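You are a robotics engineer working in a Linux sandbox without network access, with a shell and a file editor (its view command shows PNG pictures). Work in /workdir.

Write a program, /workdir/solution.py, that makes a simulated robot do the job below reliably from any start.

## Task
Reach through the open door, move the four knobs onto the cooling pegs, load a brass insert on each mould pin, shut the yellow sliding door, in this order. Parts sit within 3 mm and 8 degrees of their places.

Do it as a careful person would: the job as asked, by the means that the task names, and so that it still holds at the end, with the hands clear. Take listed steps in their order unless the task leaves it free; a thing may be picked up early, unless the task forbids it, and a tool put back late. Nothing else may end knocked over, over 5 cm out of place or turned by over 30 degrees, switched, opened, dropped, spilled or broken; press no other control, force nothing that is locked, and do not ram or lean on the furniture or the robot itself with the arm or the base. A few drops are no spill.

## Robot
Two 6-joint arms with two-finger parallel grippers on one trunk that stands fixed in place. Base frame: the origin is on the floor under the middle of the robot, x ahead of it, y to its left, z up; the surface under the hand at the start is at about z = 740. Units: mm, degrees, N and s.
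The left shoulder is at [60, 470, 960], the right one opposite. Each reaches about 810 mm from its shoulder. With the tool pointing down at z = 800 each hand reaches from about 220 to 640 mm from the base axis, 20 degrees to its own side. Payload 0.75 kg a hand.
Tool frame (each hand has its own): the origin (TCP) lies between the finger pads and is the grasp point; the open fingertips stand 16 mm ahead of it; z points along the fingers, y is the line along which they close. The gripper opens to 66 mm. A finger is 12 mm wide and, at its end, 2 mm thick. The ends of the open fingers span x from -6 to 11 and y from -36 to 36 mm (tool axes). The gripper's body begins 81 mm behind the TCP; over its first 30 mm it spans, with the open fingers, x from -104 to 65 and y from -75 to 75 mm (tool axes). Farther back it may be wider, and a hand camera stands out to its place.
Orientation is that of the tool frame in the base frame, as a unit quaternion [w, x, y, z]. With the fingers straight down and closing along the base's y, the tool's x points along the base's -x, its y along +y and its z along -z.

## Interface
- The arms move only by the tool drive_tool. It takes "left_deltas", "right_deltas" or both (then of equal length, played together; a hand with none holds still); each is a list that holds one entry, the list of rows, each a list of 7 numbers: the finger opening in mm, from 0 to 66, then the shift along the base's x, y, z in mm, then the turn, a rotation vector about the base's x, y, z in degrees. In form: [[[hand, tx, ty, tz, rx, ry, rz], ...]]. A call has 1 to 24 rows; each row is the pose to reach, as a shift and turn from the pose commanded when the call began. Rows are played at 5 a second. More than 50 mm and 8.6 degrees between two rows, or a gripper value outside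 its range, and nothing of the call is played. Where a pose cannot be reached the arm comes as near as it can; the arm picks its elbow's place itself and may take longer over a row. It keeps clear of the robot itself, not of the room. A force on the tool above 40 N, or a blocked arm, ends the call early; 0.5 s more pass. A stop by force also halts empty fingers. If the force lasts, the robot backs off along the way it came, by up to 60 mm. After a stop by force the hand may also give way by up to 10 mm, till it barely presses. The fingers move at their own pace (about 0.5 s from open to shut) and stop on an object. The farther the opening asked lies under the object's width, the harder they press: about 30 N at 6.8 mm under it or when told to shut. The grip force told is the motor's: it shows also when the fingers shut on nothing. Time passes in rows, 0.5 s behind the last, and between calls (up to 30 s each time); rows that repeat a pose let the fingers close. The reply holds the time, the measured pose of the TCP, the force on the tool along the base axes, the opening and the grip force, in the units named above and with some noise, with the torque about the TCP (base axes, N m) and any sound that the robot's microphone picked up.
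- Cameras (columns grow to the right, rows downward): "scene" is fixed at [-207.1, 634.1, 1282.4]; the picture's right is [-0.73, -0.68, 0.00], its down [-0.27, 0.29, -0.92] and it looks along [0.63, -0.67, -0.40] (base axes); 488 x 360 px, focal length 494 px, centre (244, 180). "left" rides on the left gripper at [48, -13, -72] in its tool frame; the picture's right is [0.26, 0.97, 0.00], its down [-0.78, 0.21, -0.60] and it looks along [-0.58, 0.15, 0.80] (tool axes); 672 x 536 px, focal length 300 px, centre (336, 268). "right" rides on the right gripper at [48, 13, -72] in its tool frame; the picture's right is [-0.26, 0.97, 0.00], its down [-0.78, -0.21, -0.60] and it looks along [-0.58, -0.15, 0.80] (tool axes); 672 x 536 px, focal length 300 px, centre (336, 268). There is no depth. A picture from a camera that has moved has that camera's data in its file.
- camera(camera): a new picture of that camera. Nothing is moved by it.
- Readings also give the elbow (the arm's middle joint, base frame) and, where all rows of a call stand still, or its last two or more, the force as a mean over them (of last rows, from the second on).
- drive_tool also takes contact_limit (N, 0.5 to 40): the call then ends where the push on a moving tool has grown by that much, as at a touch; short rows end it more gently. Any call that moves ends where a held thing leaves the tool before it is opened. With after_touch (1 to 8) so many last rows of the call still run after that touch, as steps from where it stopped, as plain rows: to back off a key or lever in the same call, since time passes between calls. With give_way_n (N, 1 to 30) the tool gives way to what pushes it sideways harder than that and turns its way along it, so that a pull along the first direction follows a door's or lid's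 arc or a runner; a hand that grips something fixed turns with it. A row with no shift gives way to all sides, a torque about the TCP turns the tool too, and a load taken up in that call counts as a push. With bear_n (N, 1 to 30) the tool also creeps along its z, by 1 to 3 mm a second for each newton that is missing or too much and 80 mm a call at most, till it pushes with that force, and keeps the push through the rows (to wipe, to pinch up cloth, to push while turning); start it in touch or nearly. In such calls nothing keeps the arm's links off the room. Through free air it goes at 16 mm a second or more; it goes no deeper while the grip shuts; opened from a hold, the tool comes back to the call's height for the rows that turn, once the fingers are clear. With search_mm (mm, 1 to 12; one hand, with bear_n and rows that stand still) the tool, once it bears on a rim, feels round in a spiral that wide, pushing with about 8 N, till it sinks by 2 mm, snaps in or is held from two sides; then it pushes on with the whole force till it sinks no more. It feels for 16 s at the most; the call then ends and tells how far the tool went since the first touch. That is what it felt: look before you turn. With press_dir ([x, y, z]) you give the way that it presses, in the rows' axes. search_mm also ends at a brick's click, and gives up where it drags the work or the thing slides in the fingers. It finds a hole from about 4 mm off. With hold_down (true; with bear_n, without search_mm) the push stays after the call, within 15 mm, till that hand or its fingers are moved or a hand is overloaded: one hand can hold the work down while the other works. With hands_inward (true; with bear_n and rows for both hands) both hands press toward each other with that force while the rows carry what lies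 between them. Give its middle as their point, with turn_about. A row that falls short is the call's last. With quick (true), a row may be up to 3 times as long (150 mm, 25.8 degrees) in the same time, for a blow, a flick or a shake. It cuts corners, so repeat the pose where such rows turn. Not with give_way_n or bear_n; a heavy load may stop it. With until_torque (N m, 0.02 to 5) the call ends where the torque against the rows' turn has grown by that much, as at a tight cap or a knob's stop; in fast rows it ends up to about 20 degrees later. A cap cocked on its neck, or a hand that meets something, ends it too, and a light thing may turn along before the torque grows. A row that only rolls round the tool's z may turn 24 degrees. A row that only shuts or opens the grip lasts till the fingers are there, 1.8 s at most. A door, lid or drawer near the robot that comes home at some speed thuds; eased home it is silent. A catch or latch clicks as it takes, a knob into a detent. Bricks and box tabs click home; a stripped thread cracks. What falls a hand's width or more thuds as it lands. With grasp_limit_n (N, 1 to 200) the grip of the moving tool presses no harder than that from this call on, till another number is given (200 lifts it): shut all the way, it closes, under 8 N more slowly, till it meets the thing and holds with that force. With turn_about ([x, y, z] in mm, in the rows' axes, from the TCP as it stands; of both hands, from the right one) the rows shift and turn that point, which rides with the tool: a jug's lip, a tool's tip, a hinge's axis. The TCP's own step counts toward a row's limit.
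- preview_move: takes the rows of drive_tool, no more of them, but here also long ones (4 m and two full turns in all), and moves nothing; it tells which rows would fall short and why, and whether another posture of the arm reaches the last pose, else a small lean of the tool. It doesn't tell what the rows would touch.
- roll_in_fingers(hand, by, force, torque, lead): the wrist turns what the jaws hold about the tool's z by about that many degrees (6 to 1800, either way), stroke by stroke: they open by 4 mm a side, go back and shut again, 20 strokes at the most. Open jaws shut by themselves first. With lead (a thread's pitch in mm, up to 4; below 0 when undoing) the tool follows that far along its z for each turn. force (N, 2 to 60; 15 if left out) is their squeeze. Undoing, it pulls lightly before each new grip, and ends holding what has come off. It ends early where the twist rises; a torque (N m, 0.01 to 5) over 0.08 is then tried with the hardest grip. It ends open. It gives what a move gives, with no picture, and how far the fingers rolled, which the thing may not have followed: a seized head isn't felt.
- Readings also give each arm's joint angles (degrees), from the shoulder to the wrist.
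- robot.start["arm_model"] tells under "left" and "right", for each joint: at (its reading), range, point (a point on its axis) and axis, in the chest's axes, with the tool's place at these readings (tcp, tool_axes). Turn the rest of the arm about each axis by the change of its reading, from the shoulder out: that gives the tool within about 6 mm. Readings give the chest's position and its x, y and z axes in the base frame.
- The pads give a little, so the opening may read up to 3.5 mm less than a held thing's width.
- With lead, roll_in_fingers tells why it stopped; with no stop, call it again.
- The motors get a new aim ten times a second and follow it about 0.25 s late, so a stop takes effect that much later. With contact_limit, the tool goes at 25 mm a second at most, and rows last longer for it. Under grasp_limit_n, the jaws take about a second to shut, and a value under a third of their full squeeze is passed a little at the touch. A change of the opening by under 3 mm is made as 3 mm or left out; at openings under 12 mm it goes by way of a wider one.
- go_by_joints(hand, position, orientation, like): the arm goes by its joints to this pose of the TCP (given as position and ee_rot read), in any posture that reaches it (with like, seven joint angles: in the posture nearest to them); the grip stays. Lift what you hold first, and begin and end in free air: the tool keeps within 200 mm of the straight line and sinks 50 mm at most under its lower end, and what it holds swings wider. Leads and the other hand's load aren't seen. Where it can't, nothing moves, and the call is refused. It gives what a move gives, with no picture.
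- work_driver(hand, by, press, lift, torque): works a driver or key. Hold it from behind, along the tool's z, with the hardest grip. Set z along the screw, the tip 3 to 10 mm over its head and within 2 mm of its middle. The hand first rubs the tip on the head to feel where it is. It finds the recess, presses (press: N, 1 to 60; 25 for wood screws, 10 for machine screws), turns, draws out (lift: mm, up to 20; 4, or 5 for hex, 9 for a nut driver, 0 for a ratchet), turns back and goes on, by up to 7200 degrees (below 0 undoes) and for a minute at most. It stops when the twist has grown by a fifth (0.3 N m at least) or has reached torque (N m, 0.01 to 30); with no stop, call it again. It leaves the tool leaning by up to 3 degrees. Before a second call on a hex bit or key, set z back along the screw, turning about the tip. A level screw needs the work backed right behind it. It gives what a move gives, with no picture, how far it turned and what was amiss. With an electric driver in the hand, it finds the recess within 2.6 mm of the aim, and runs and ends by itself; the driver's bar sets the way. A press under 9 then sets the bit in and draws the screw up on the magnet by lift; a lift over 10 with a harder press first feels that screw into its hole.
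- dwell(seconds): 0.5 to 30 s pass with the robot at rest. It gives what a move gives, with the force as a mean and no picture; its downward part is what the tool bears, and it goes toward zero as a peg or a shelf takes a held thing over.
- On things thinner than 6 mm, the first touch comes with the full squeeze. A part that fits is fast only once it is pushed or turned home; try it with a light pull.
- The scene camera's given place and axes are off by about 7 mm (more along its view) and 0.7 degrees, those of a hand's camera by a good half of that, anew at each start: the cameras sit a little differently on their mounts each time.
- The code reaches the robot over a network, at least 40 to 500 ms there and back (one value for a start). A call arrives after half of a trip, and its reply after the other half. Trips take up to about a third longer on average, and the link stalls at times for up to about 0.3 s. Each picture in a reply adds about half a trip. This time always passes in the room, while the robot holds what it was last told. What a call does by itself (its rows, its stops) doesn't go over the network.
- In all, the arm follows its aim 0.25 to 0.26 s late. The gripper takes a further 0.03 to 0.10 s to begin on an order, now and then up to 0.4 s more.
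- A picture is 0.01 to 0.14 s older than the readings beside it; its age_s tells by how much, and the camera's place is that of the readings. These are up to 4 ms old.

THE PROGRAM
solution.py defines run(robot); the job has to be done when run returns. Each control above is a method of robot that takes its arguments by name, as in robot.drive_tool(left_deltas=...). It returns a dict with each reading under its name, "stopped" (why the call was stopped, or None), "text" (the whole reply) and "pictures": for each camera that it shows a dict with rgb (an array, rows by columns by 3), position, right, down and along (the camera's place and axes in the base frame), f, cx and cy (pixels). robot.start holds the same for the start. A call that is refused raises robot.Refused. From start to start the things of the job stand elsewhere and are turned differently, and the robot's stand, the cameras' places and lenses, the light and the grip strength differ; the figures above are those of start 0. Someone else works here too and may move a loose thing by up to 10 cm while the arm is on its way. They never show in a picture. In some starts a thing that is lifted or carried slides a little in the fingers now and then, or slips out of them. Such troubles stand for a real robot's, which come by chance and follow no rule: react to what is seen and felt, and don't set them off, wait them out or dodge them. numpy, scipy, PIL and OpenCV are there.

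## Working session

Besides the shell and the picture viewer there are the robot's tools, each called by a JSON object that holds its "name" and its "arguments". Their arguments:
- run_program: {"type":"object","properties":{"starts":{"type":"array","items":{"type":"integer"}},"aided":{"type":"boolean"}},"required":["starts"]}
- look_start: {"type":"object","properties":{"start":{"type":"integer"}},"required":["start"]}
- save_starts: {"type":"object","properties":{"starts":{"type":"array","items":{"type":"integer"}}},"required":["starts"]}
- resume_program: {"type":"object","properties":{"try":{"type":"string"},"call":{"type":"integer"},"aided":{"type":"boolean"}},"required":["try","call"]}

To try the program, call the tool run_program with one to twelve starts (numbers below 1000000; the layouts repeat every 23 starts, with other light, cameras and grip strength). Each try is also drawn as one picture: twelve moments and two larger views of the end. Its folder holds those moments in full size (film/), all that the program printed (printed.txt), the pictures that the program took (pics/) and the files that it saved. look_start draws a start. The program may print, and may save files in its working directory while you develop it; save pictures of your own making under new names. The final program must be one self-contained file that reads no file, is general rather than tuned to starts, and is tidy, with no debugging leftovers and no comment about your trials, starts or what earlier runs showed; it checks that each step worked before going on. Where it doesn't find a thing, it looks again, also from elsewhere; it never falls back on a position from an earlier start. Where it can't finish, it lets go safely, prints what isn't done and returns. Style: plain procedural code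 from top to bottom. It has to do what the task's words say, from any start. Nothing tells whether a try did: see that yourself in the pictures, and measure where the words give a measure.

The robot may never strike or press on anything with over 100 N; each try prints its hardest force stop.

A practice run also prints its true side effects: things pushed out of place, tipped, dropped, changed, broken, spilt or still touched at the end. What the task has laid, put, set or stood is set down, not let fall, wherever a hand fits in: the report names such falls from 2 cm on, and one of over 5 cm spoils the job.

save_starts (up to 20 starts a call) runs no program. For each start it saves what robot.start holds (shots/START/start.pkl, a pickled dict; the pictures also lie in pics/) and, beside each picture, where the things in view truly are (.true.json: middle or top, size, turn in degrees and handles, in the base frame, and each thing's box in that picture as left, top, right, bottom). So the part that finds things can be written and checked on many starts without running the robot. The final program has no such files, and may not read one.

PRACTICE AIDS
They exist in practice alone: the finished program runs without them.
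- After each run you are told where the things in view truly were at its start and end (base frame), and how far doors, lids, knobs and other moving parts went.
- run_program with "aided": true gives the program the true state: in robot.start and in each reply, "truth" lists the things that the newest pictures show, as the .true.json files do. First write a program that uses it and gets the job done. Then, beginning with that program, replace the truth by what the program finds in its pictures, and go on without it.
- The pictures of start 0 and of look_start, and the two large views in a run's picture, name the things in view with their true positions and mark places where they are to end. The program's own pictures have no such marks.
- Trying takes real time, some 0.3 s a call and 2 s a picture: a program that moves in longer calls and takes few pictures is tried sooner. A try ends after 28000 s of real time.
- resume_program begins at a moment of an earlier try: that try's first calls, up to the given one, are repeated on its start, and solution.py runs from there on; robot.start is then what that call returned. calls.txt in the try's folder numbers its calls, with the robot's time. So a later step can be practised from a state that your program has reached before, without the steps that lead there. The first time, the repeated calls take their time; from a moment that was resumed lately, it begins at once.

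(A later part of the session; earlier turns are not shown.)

{"name": "run_program", "arguments": {"starts": [23,24,25,26,31,32], "aided": true}}

```text
start 23: the program ran to its end; ended at 1061 s after 585 calls; force stops 0; side effects: none; picture: runs/025_start23/film.png
truly, at the start (base frame, mm): fluted knob middle [456.0, 11.0, 849.0], turned -88.0 degrees; brass insert middle [387.0, 54.0, 763.0], turned 32.0 degrees; fluted knob middle [433.0, -54.0, 849.0], turned -90.0 degrees; brass insert middle [278.0, 313.0, 749.0], turned 17.0 degrees; fluted knob middle [517.0, 33.0, 849.0], turned -90.0 degrees; brass insert middle [363.0, 145.0, 747.0], turned -91.0 degrees; fluted knob middle [517.0, -54.0, 849.0], turned -90.0 degrees; brass insert middle [268.0, -87.0, 761.0], turned -102.0 degrees; yellow sliding door middle [394.0, 373.0, 1003.0], slid to 395.0 (shut 0.0, open 395.0); leaflet middle [496.0, -494.0, 873.0], turned -96.0 degrees
truly, at the end (base frame, mm): fluted knob middle [282.0, -95.0, 766.0], turned -109.0 degrees; brass insert middle [517.0, -54.0, 844.0], turned -20.0 degrees; fluted knob middle [282.0, -235.0, 766.0], turned 179.0 degrees; brass insert middle [517.0, 34.0, 844.0], turned -85.0 degrees; fluted knob middle [282.0, -165.0, 766.0], turned -121.0 degrees; fluted knob middle [282.0, -305.0, 766.0], turned -176.0 degrees; yellow sliding door middle [394.0, -22.0, 1003.0], slid to -0.0 (shut 0.0, open 395.0); leaflet middle [496.0, -494.0, 873.0], turned -96.0 degrees
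truly, parts that move: yellow sliding door slides from 0 (shut) to 395 (open) mm: 395 at the start, -0 to 395 on the way, -0 at the end
[126] practice drop in row 3 of 14
[127] Setback: the knob slipped out of the fingers.
[261]    stopped in row 8 (left hand): the held thing left the tool; the commanded pose is now the measured one
[261] Setback: the knob slipped out of the fingers.
[385] practice drop in row 3 of 8
[386] Setback: the insert slipped out of the fingers.
[585] Done.
[585] real 487 cpu 92

start 24: the program ran to its end; ended at 833 s after 409 calls; force stops 0; side effects: none; picture: runs/025_start24/film.png
truly, at the start (base frame, mm): fluted knob middle [433.0, 134.0, 849.0], turned -90.0 degrees; brass insert middle [319.0, 289.0, 749.0], turned 60.0 degrees; fluted knob middle [439.0, 72.0, 849.0], turned -88.0 degrees; brass insert middle [282.0, 216.0, 761.0], turned -149.0 degrees; fluted knob middle [517.0, 134.0, 849.0], turned -90.0 degrees; brass insert middle [350.0, 374.0, 749.0], turned 70.0 degrees; brass insert middle [271.0, 307.0, 761.0], turned 175.0 degrees; yellow sliding door middle [394.0, 473.0, 1003.0], slid to 395.0 (shut 0.0, open 395.0)
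truly, at the end (base frame, mm): 
truly, parts that move: yellow sliding door slides from 0 (shut) to 395 (open) mm: 395 at the start, 395 to 395 on the way, 395 at the end
[22] practice drop in row 4 of 10
[23] Setback: the knob slipped out of the fingers.
[153] Setback: the picture does not match the machine.
[172]    stopped in row 6 (right hand): the held thing left the tool; the commanded pose is now the measured one
[172] Setback: the knob slipped out of the fingers.
[272] practice drop in row 6 of 13
[273] Setback: the insert slipped out of the fingers.
[351]    the left tool went since the first touch: [1.0, 2.5, -7.8] | stopped in row 3 (left hand): it sank and bears again, or is
[409] Done.
[409] real 391 cpu 79

start 25: the program ran to its end; ended at 855 s after 479 calls; force stops 0; side effects: none; picture: runs/025_start25/film.png
truly, at the start (base frame, mm): fluted knob middle [433.0, 83.0, 849.0], turned -90.0 degrees; brass insert middle [315.0, 331.0, 749.0], turned 151.0 degrees; fluted knob middle [433.0, -4.0, 849.0], turned -90.0 degrees; brass insert middle [368.0, 327.0, 749.0], turned -56.0 degrees; fluted knob middle [517.0, 83.0, 849.0], turned -90.0 degrees; brass insert middle [394.0, 125.0, 763.0], turned -15.0 degrees; fluted knob middle [497.0, 19.0, 849.0], turned -93.0 degrees; brass insert middle [358.0, 244.0, 747.0], turned 89.0 degrees; yellow sliding door middle [394.0, 423.0, 1003.0], slid to 395.0 (shut 0.0, open 395.0)
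truly, at the end (base frame, mm): fluted knob middle [282.0, -45.0, 766.0], turned -119.0 degrees; brass insert middle [433.0, -4.0, 844.0], turned 162.0 degrees; fluted knob middle [282.0, -255.0, 766.0], turned 178.0 degrees; brass insert middle [517.0, 84.0, 844.0], turned -66.0 degrees; fluted knob middle [282.0, -115.0, 766.0], turned -100.0 degrees; fluted knob middle [282.0, -185.0, 766.0], turned -105.0 degrees; brass insert middle [517.0, -3.0, 844.0], turned -131.0 degrees; yellow sliding door middle [394.0, 28.0, 1003.0], slid to -0.0 (shut 0.0, open 395.0); leaflet middle [588.0, -421.0, 873.0], turned -106.0 degrees; sample cap middle [335.0, -740.0, 753.0], turned -90.0 degrees
truly, parts that move: yellow sliding door slides from 0 (shut) to 395 (open) mm: 395 at the start, -0 to 395 on the way, -0 at the end
[54] practice drop in row 4 of 9
[55] Setback: the knob slipped out of the fingers.
[195] Setback: the insert is not where it was.
[320] practice drop in row 12 of 18
[321] Setback: the insert slipped out of the fingers.
[479] Done.
[479] real 417 cpu 80

start 26: the program ran to its end; ended at 762 s after 462 calls; force stops 0; side effects: none; picture: runs/025_start26/film.png
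truly, at the start (base frame, mm): fluted knob middle [446.0, -89.0, 849.0], turned -95.0 degrees; brass insert middle [374.0, 75.0, 749.0], turned 127.0 degrees; fluted knob middle [433.0, -154.0, 849.0], turned -90.0 degrees; brass insert middle [276.0, -130.0, 749.0], turned -120.0 degrees; fluted knob middle [517.0, -67.0, 849.0], turned -90.0 degrees; brass insert middle [326.0, 4.0, 749.0], turned -116.0 degrees; fluted knob middle [517.0, -154.0, 849.0], turned -90.0 degrees; brass insert middle [327.0, 87.0, 749.0], turned 121.0 degrees; yellow sliding door middle [394.0, 273.0, 1003.0], slid to 395.0 (shut 0.0, open 395.0); leaflet middle [494.0, -571.0, 873.0], turned -83.0 degrees
truly, at the end (base frame, mm): fluted knob middle [282.0, -195.0, 766.0], turned -37.0 degrees; brass insert middle [433.0, -67.0, 844.0], turned 93.0 degrees; fluted knob middle [282.0, -265.0, 766.0], turned -79.0 degrees; brass insert middle [433.0, -154.0, 844.0], turned -165.0 degrees; fluted knob middle [282.0, -405.0, 766.0], turned -172.0 degrees; brass insert middle [517.0, -153.0, 844.0], turned -126.0 degrees; fluted knob middle [282.0, -335.0, 766.0], turned 39.0 degrees; brass insert middle [517.0, -67.0, 844.0], turned 31.0 degrees; yellow sliding door middle [394.0, -122.0, 1003.0], slid to -0.0 (shut 0.0, open 395.0); leaflet middle [494.0, -571.0, 873.0], turned -83.0 degrees
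truly, parts that move: yellow sliding door slides from 0 (shut) to 395 (open) mm: 395 at the start, 0 to 395 on the way, -0 at the end
[55] practice drop in row 2 of 7
[56] Setback: the knob slipped out of the fingers.
[108] practice drop in row 7 of 12
[109] Setback: the knob slipped out of the fingers.
[158] Setback: the knob is not where it was.
[165] Setback: the knob is not where it was.
[348] Setback: the fingers do not get round the part.
[358] Setback: the fingers do not get round the part.
[369] Setback: the fingers do not get round the part.
[379] Setback: the fingers do not get round the part.
[462] Done.
[462] real 383 cpu 80

start 31: the program ran to its end; ended at 997 s after 544 calls; force stops 0; side effects: none; picture: runs/025_start31/film.png
truly, at the start (base frame, mm): fluted knob middle [452.0, 8.0, 849.0], turned -89.0 degrees; brass insert middle [316.0, 250.0, 749.0], turned -131.0 degrees; fluted knob middle [433.0, -54.0, 849.0], turned -90.0 degrees; brass insert middle [359.0, 152.0, 749.0], turned 37.0 degrees; fluted knob middle [517.0, 33.0, 849.0], turned -90.0 degrees; brass insert middle [335.0, 55.0, 749.0], turned 81.0 degrees; fluted knob middle [517.0, -54.0, 849.0], turned -90.0 degrees; brass insert middle [355.0, 91.0, 749.0], turned 82.0 degrees; yellow sliding door middle [394.0, 373.0, 1003.0], slid to 395.0 (shut 0.0, open 395.0); leaflet middle [434.0, -506.0, 873.0], turned -97.0 degrees
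truly, at the end (base frame, mm): fluted knob middle [282.0, -95.0, 766.0], turned -108.0 degrees; brass insert middle [517.0, -54.0, 844.0], turned 168.0 degrees; fluted knob middle [282.0, -305.0, 766.0], turned -139.0 degrees; brass insert middle [517.0, 34.0, 844.0], turned -8.0 degrees; fluted knob middle [282.0, -165.0, 766.0], turned -141.0 degrees; fluted knob middle [282.0, -235.0, 766.0], turned -175.0 degrees; yellow sliding door middle [394.0, -22.0, 1003.0], slid to -0.0 (shut 0.0, open 395.0); leaflet middle [434.0, -506.0, 873.0], turned -97.0 degrees
truly, parts that move: yellow sliding door slides from 0 (shut) to 395 (open) mm: 395 at the start, -0 to 395 on the way, -0 at the end
[65] practice drop in row 2 of 7
[66] Setback: the knob slipped out of the fingers.
[83] practice drop in row 5 of 15
[84] Setback: the knob slipped out of the fingers.
[158]    the left tool went since the first touch: [-3.0, 5.7, -14.6] | stopped in row 3 (left hand): it sank and bears again, or 
[177] Setback: the knob is not where it was.
[224]    stopped in row 5 (left hand): the held thing left the tool; the commanded pose is now the measured one
[224] Setback: the knob slipped out of the fingers.
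[246] Setback: the knob has turned in the fingers.
[307]    stopped in row 8 (right hand): the held thing left the tool; the commanded pose is now the measured one
[307] Setback: the knob slipped out of the fingers.
[317] Setback: the knob is not where it was.
[350]    the right tool went since the first touch: [-2.6, -2.6, -14.5] | stopped in row 3 (right hand): it sank and bears again, 
[544] Done.
[544] real 502 cpu 118

start 32: the program ran to its end; ended at 874 s after 287 calls; force stops 0; side effects: none; picture: runs/025_start32/film.png
truly, at the start (base frame, mm): fluted knob middle [455.0, 20.0, 849.0], turned -94.0 degrees; brass insert middle [338.0, -73.0, 749.0], turned 47.0 degrees; fluted knob middle [433.0, -54.0, 849.0], turned -90.0 degrees; brass insert middle [261.0, 317.0, 749.0], turned -81.0 degrees; fluted knob middle [517.0, 33.0, 849.0], turned -90.0 degrees; brass insert middle [375.0, -23.0, 749.0], turned -56.0 degrees; fluted knob middle [517.0, -54.0, 849.0], turned -90.0 degrees; brass insert middle [394.0, -120.0, 763.0], turned -116.0 degrees; yellow sliding door middle [394.0, 373.0, 1003.0], slid to 395.0 (shut 0.0, open 395.0)
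truly, at the end (base frame, mm): fluted knob middle [282.0, -95.0, 766.0], turned -123.0 degrees; brass insert middle [329.0, -59.0, 749.0], turned -52.0 degrees; fluted knob middle [328.0, -86.0, 761.0], turned -3.0 degrees; fluted knob middle [517.0, 33.0, 849.0], turned -90.0 degrees; brass insert middle [375.0, -23.0, 749.0], turned -56.0 degrees; fluted knob middle [517.0, -54.0, 849.0], turned -90.0 degrees; brass insert middle [394.0, -120.0, 763.0], turned -116.0 degrees; yellow sliding door middle [394.0, 373.0, 1003.0], slid to 395.0 (shut 0.0, open 395.0); leaflet middle [559.0, -486.0, 873.0], turned -77.0 degrees
truly, parts that move: yellow sliding door slides from 0 (shut) to 395 (open) mm: 395 at the start, 395 to 395 on the way, 395 at the end
[58] practice drop in row 10 of 15
[59] Setback: the knob slipped out of the fingers.
[105] Setback: not all knobs were found.
[149] Setback: not all knobs were found.
[197] Setback: not all knobs were found.
[242] Setback: not all knobs were found.
[285] Setback: not all inserts were found.
[286] Giving up: not all knobs are on their pins.
[287] Not done: the knobs are not all on the cooling pegs; the inserts are not all on the mould pins; the door is not shut.
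[287] real 530 cpu 242
```

View /workdir/runs/025_start24/film.png

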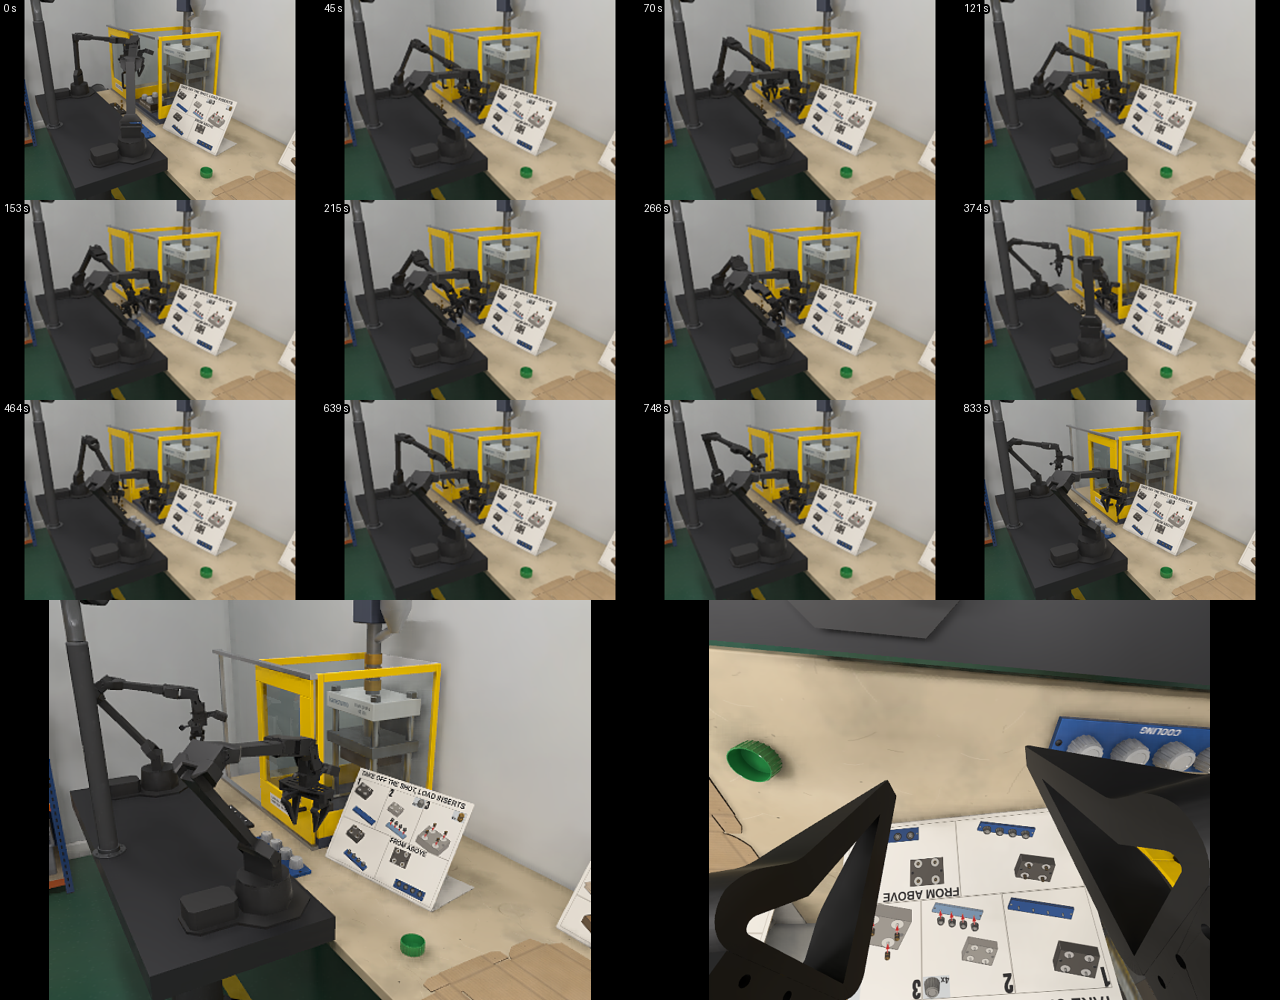

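```bash
cd /workdir; grep -v "lower\|at grip" runs/025_start24/log.txt | cut -c1-170 | tail -32; tail -3 runs/025_start24/calls.txt; grep -n "\[1[45][0-9]\]\|Setback" runs/025_start24/log.txt | grep -v lower| cut -c1-170
```

```text
[338] put cost 6.0 6.0
[340] view 74 left 133/165 86/217 0/0 0/0 0/0 K4 I4 held [ 5.3  0.6 13.4] -76.8 0.1 score 0.79 shown 1.00 ERR [-0.4  0.3  1. ] tilt 0 180
[351]    the left tool went since the first touch: [1.0, 2.5, -7.8] | stopped in row 3 (left hand): it sank and bears again, or is held from two sides; the commanded pose
[351] felt [-1.5 -1.4 -6.5] [ 0.4 -1.2 -0.4]
[358] view 75 left 100/115 26/38 0/0 0/0 0/0 K4 I4 held [ 5.3  0.6 13.3] -77.1 0.0 score 0.70 shown 0.68 ERR [-0.1  0.7  1.3] tilt 3 178
[358] down [-0.3 -0.5 -1.3] [ 1.  -3.1  1.4]
[361] view 76 left 132/159 74/184 0/0 0/0 0/0 K4 I4
[365] view 77 left 168/230 242/249 6/6 0/0 0/0 K4 I4
[367] view 78 left 173/225 219/224 0/0 0/0 0/0 K4 I4
[369] view 79 left 190/275 229/243 7/7 0/0 0/0 K4 I4
[371] view 80 left 24/28 2/2 56/57 0/0 0/0 K4 I4
[373] view 81 left 146/150 81/82 70/73 0/0 0/0 K4 I4
[373] door left [ 0.6 -0.2 -0.8] 410.1 395.1
[377] view 82 left 85/94 232/266 0/0 0/0 91/95 K4 I4
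[382] handle gap 15.9
[383] slide 100.0 99.9 295.2 [-3.5  6.2  3.9] 15.9
[385] slide 100.0 101.1 194.1 [-4.8  6.   7.9] 15.9
[387] slide 100.0 102.6 91.5 [-3.9  7.1  6.7] 15.9
[389] slide 66.5 65.2 26.3 [-3.8  7.2  5.6] 15.9
[391] slide 4.0 2.7 23.6 [-2.9  7.4  7.8] 15.9
[392] slide 4.0 4.4 19.3 [-3.5  8.9  7.3] 15.9
[393] slide 4.0 3.7 15.6 [-3.1  9.3  6.7] 15.9
[394] slide 4.0 4.3 11.4 [-2.6  9.1  6.2] 15.9
[395] slide 4.0 6.8 4.6 [-1.6  6.3  5.2] 15.9
[396]    heard: click
[396] slide 4.0 3.6 1.0 [-2.8  7.5  6.3] 15.9
[397] slide 2.0 0.5 0.5 [-3.8 11.   7.5] 15.9
[401] view 83 left 54/55 0/0 0/0 0/0 79/91 K4 I4
[407] view 84 right 64/68 0/0 23/24 0/0 54/55 K4 I4
[407] door seen [(79, 91), (54, 55)] 0.3 -0.8
Done.
real 391 cpu 79
407 825.1 s camera
408 829.3 s drive_tool
409 833.0 s drive_tool
16:Setback: the knob slipped out of the fingers.
100:[143] view 33 left 9/9 0/0 30/30 0/0 0/0 K4 I4 held [1.4 0.2 8.8] -32.6 -0.1 score 0.88 shown 1.00 ERR [-2.8  0.9  1.4] tilt 4 0
101:[143] down [ 0.6 -0.6 -1.4] [-2.   3.7  1.9]
102:[146] view 34 left 12/16 0/0 41/41 0/0 0/0 K4 I4
103:[146] job 3.5 right knob [354.3  70.6 754. ] [-0. -0.  1.] ('cooling', (-193.0, -295.0, 752.0)) [ 0.3  0.1 -0.9]
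104:[153] view 35 right 52/73 59/197 11/11 4/4 0/0 K4 I4
105:Setback: the picture does not match the machine.
106:[155] job 3.9 right knob [354.3  70.6 754. ] [-0. -0.  1.] ('cooling', (-193.0, -295.0, 752.0)) [ 0.3  0.1 -0.9]
107:[157] view 36 right 85/96 96/191 10/10 5/5 0/0 K4 I4
108:[157] grip 58.0 [ 0.  0. -3.]
118:Setback: the knob slipped out of the fingers.
188:Setback: the insert slipped out of the fingers.
```

```bash
cd /workdir/dev; python3 sv.py 25:24 35 36 74 76 > /dev/null; cp ../pics/sv.png ../pics/sv_a.png; grep -v "lower\|at grip" ../runs/025_start32/log.txt | cut -c1-170 | sed -n '14,45p'; python3 sv.py 25:32 14 15 16 17 18 19 | grep -v "T .*\(insert\|door\|leaf\)" | cut -c1-150
```

```text
[24] view 8 left 16/16 4/4 73/88 0/0 0/0 K4 I4 held [2.  0.3 6.4] -25.6 0.3 score 0.87 shown 1.00 ERR [ 0.8 -1.2  1.7] tilt 1 3
[37] view 9 left 10/15 0/0 93/111 0/0 0/0 K4 I4 held [2.  0.3 6.3] -26.3 0.4 score 1.05 shown 1.00 ERR [ 1.1 -1.9  1.5] tilt 2 0
[37] down [ 0.  -0.3 -1.5] [-1.2  2.1  1.9]
[40] view 10 left 26/27 5/5 111/123 0/0 0/0 K4 I4
[40] job 1.7 right knob [439.2 -51.  849. ] [0. 0. 1.] ('cooling', (-193.0, -225.0, 752.0)) [ 0.2  0.2 -1. ]
[47] view 11 right 144/169 116/124 0/0 0/0 0/0 K4 I4
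[47] grip 58.0 [-0. -0. -3.]
[54] view 12 right 117/143 110/122 0/0 0/0 0/0 K4 I4
[56] gap 39.6 [4.6 1.  8.9]
[58] view 13 right 135/160 80/88 0/0 0/0 0/0 K4 I4 held [ 4.8 -0.5  8.9] -13.4 -0.1 score 0.96 shown 1.00 ERR [ 0.1 -0.2  0.9] tilt 0 1
[58] put ('cooling', (-193.0, -225.0, 752.0)) 0.0 [ 0.2 -0.2 -1. ]
practice drop in row 10 of 15
[59]    heard: thud
Setback: the knob slipped out of the fingers.
[64] view 14 right 186/235 175/192 78/80 36/39 0/0 K3 I6
[66] view 15 right 199/242 117/139 9/9 28/28 92/92 K3 I5
[68] view 16 right 190/267 166/191 108/109 95/113 118/118 K3 I6
[70] view 17 right 83/98 1/3 104/105 0/0 0/0 K3 I5
[73] view 18 right 72/108 7/11 45/58 0/0 0/0 K3 I5
[76] view 19 right 194/273 183/191 0/0 0/0 27/49 K3 I5
[83] view 20 left 99/139 117/122 14/14 113/113 35/36 K3 I5
[85] view 21 left 113/120 12/21 150/159 86/87 10/10 K3 I4
[89] view 22 right 0/0 0/0 19/19 0/0 0/0 K3 I4
[94] view 23 left 62/91 20/20 0/0 33/67 22/30 K3 I4
[96] view 24 left 153/168 26/29 0/0 0/0 0/0 K3 I4
[101] view 25 left 43/49 0/0 0/0 20/20 53/53 K3 I4
[105] view 26 left 52/52 0/0 0/0 53/57 55/55 K3 I4
Setback: not all knobs were found.
[110] view 27 right 179/202 193/215 15/19 48/64 0/0 K3 I5
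[112] view 28 right 198/223 133/139 10/12 90/98 0/0 K3 I5
[115] view 29 right 62/74 7/15 104/112 105/116 66/66 K3 I4
[119] view 30 right 78/107 6/9 53/59 0/0 0/0 K3 I4
14 call 64 right gap 66.0 state [ 1.2  0.4 -0.4 -3.2 -1.1  1.8 -4.1  0.2  3.1  0.4  0.3  0.2] [478.   -8.7   0.7  -0.    0.8  -0.1   0.3  -0.   -0.3  
     check knob [286.6 -96.6 766.1] -> [285.6 -95.1 766. ] [-0.0, -0.0, 1.0] 1.27 1.00
     check insert [341.8 -72.5 749. ] -> [336.1 -78.2 749. ] [-0.01, -0.0, 1.0] -0.02 1.00
     check insert [ 399.1 -119.7  763. ] -> [ 398.  -118.8  763. ] [-0.0, 0.0, 1.0] 1.36 1.00
     check insert [377.8 -22.  749. ] -> [377.9 -21.9 749. ] [-0.0, -0.0, 1.0] 1.37 1.00
     find knob [386.7 -69.7 774. ] -> [382.5 -78.8 754. ] [0.0, 0.0, 1.0] 0.48 0.95
     find insert [334.5 -57.3 747.8] -> [332.6 -58.2 749. ] [-0.0, 0.0, 1.0] 1.09 1.00
     find insert [337.9 -90.3 749. ] -> [335.5 -92.3 749. ] [-0.0, 0.0, 1.0] 0.82 1.00
     find insert [ 389.2 -110.7  761.8] -> [ 395.4 -115.6  761.8] [0.39, 0.92, -0.0] 0.46 0.78
      T fluted knob [282.0, -95.0, 766.0] 0 -123.0
      T fluted knob [328.0, -86.0, 761.0] 136 -3.0
      T fluted knob [517.0, 33.0, 849.0] 0 -90.0
      T fluted knob [517.0, -54.0, 849.0] 0 -90.0
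15 call 66 right gap 66.0 state [ 1.   0.4 -0.2 -3.1 -1.3  1.8 -4.   0.2  3.   0.4  0.3  0.2] [478.1  -8.8   0.7   0.1   0.6  -0.1  -0.    0.3  -0.3  
     check insert [335.6 -92.5 749. ] -> [334.3 -95.4 749. ] [-0.0, 0.0, 1.0] 0.54 0.58
     check insert [332.6 -58.4 749. ] -> [332.6 -58.2 749. ] [-0.0, 0.0, 1.0] 1.11 1.00
     check insert [341.9 -72.7 749. ] -> [336.2 -78.4 749. ] [-0.01, -0.0, 1.0] -0.00 1.00
     check insert [ 399.2 -119.9  763. ] -> [ 397.8 -118.8  763. ] [-0.0, 0.0, 1.0] 1.33 1.00
     check insert [377.8 -22.2 749. ] -> [377.8 -22.  749. ] [-0.0, -0.0, 1.0] 1.36 1.00
      T fluted knob [282.0, -95.0, 766.0] 0 -123.0
      T fluted knob [328.0, -86.0, 761.0] 136 -3.0
      T fluted knob [517.0, 33.0, 849.0] 0 -90.0
      T fluted knob [517.0, -54.0, 849.0] 0 -90.0
16 call 68 right gap 66.0 state [ 1.   0.1  0.1 -3.1 -1.5  1.8 -4.   0.2  3.   0.4  0.3  0.2] [477.3  -8.4   0.6   0.1   0.2  -0.1  -0.4  -0.2  -0.2  
     check knob [285.8 -96.1 766.1] -> [284.7 -93.9 766. ] [-0.0, 0.0, 1.0] 1.02 1.00
     check insert [333.4 -94.8 749. ] -> [338.9 -88.  749. ] [-0.0, 0.0, 1.0] 0.23 1.00
     check insert [331.8 -57.5 749. ] -> [331.8 -58.2 749. ] [-0.0, 0.0, 1.0] 0.73 0.82
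     check insert [377.1 -21.6 749. ] -> [376.3 -22.4 749. ] [-0.0, -0.0, 1.0] 1.29 1.00
     find knob [ 218.9 -171.   760. ] -> [ 216.8 -176.8  760. ] [-0.0, -0.99, -0.13] 0.49 1.00
     find insert [346.  -77.7 747.8] -> [348.2 -75.  747.8] [0.44, 0.9, -0.0] 0.62 0.80
     find insert [375.6 -35.4 747.8] -> [375.7 -27.8 747.8] [-0.38, 0.93, -0.0] 0.51 0.82
     find insert [366.5 -32.5 749. ] -> [375.6 -28.  747.8] [-0.37, 0.93, -0.0] 0.50 0.82
     find insert [352.  -74.7 747.8] -> [351.3 -76.7 747.8] [0.92, 0.4, -0.0] 0.59 0.80
     find insert [349.1 -83.7 747.8] -> [348.3 -77.4 747.8] [0.68, 0.74, -0.0] 0.59 0.78
     find insert [337.  -77.8 747.8] -> [341.5 -82.1 749. ] [-0.0, -0.0, 1.0] 0.97 0.72
      T fluted knob [282.0, -95.0, 766.0] 0 -123.0
      T fluted knob [328.0, -86.0, 761.0] 136 -3.0
      T fluted knob [517.0, 33.0, 849.0] 0 -90.0
      T fluted knob [517.0, -54.0, 849.0] 0 -90.0
17 call 70 right gap 66.0 state [ 1.1  0.2 -0.  -2.9 -1.4  1.9 -4.   0.3  2.9  0.4  0.3  0.2] [477.4  -8.8   0.6   0.1   0.4  -0.1  -0.3  -0.2  -0.3  
     check insert [333.5 -95.1 749. ] -> [336.  -88.4 749. ] [-0.0, 0.0, 1.0] 0.06 1.00
     check insert [341.5 -82.5 749. ] -> [338.2 -81.8 749. ] [-0.0, -0.0, 1.0] 0.66 0.75
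     check insert [331.8 -57.9 749. ] -> [326.7 -54.2 749. ] [-0.0, 0.0, 1.0] 0.08 0.93
     check insert [377.1 -22.  749. ] -> [377.8 -22.2 749. ] [-0.0, -0.0, 1.0] 1.29 0.87
     find knob [393.8 -53.6 774. ] -> [395. -37. 768.] [0.0, -0.0, 1.0] 0.62 0.85
     find knob [393.6 -33.6 774. ] -> [395.7 -35.4 768. ] [-0.0, -0.0, 1.0] 0.61 0.80
      T fluted knob [282.0, -95.0, 766.0] 0 -123.0
      T fluted knob [328.0, -86.0, 761.0] 136 -3.0
      T fluted knob [517.0, 33.0, 849.0] 0 -90.0
      T fluted knob [517.0, -54.0, 849.0] 0 -90.0
18 call 73 right gap 66.0 state [ 1.2  0.2 -0.1 -3.  -1.5  1.9 -4.   0.4  2.8  0.5  0.3  0.2] [476.8  -9.5   0.5  -0.   -0.2  -0.1  -0.3  -0.1  -0.3  
     find insert [ 537.1 -370.9  747.8] -> [ 537.1 -366.9  747.7] [1.0, -0.0, -0.0] 0.52 0.28
     find insert [ 600.1 -370.4  747.8] -> [ 598.5 -366.3  747.7] [1.0, 0.0, -0.0] 0.52 0.28
     find insert [ 633.1 -370.1  747.8] -> [ 633.  -366.3  747.7] [1.0, 0.0, -0.0] 0.53 0.28
     find insert [ 615.1 -370.2  747.8] -> [ 613.6 -366.3  747.7] [1.0, 0.01, -0.0] 0.45 0.25
      T fluted knob [282.0, -95.0, 766.0] 0 -123.0
      T fluted knob [328.0, -86.0, 761.0] 136 -3.0
      T fluted knob [517.0, 33.0, 849.0] 0 -90.0
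      T fluted knob [517.0, -54.0, 849.0] 0 -90.0
19 call 76 right gap 66.0 state [ 1.2  0.3 -0.  -3.  -1.5  1.9 -3.9  0.3  2.8  0.4  0.3  0.2] [476.8  -9.4   0.5  -0.3   0.   -0.1  -0.3  -0.1  -0.2  
     check knob [519.6 -52.7 849.1] -> [519.5 -52.4 849.1] [-0.0, -0.0, 1.0] 1.47 1.00
     check knob [519.   34.8 849.1] -> [518.8  35.2 849.1] [-0.0, -0.0, 1.0] 1.33 1.00
     find knob [425.6  17.1 849. ] -> [426.1  17.8 849. ] [-0.0, -0.0, 1.0] 0.51 0.77
     find knob [434.4  35.2 849. ] -> [434.5  34.4 849. ] [-0.0, -0.0, 1.0] 0.46 1.00
      T fluted knob [282.0, -95.0, 766.0] 0 -123.0
      T fluted knob [328.0, -86.0, 761.0] 136 -3.0
      T fluted knob [517.0, 33.0, 849.0] 0 -90.0
      T fluted knob [517.0, -54.0, 849.0] 0 -90.0
```

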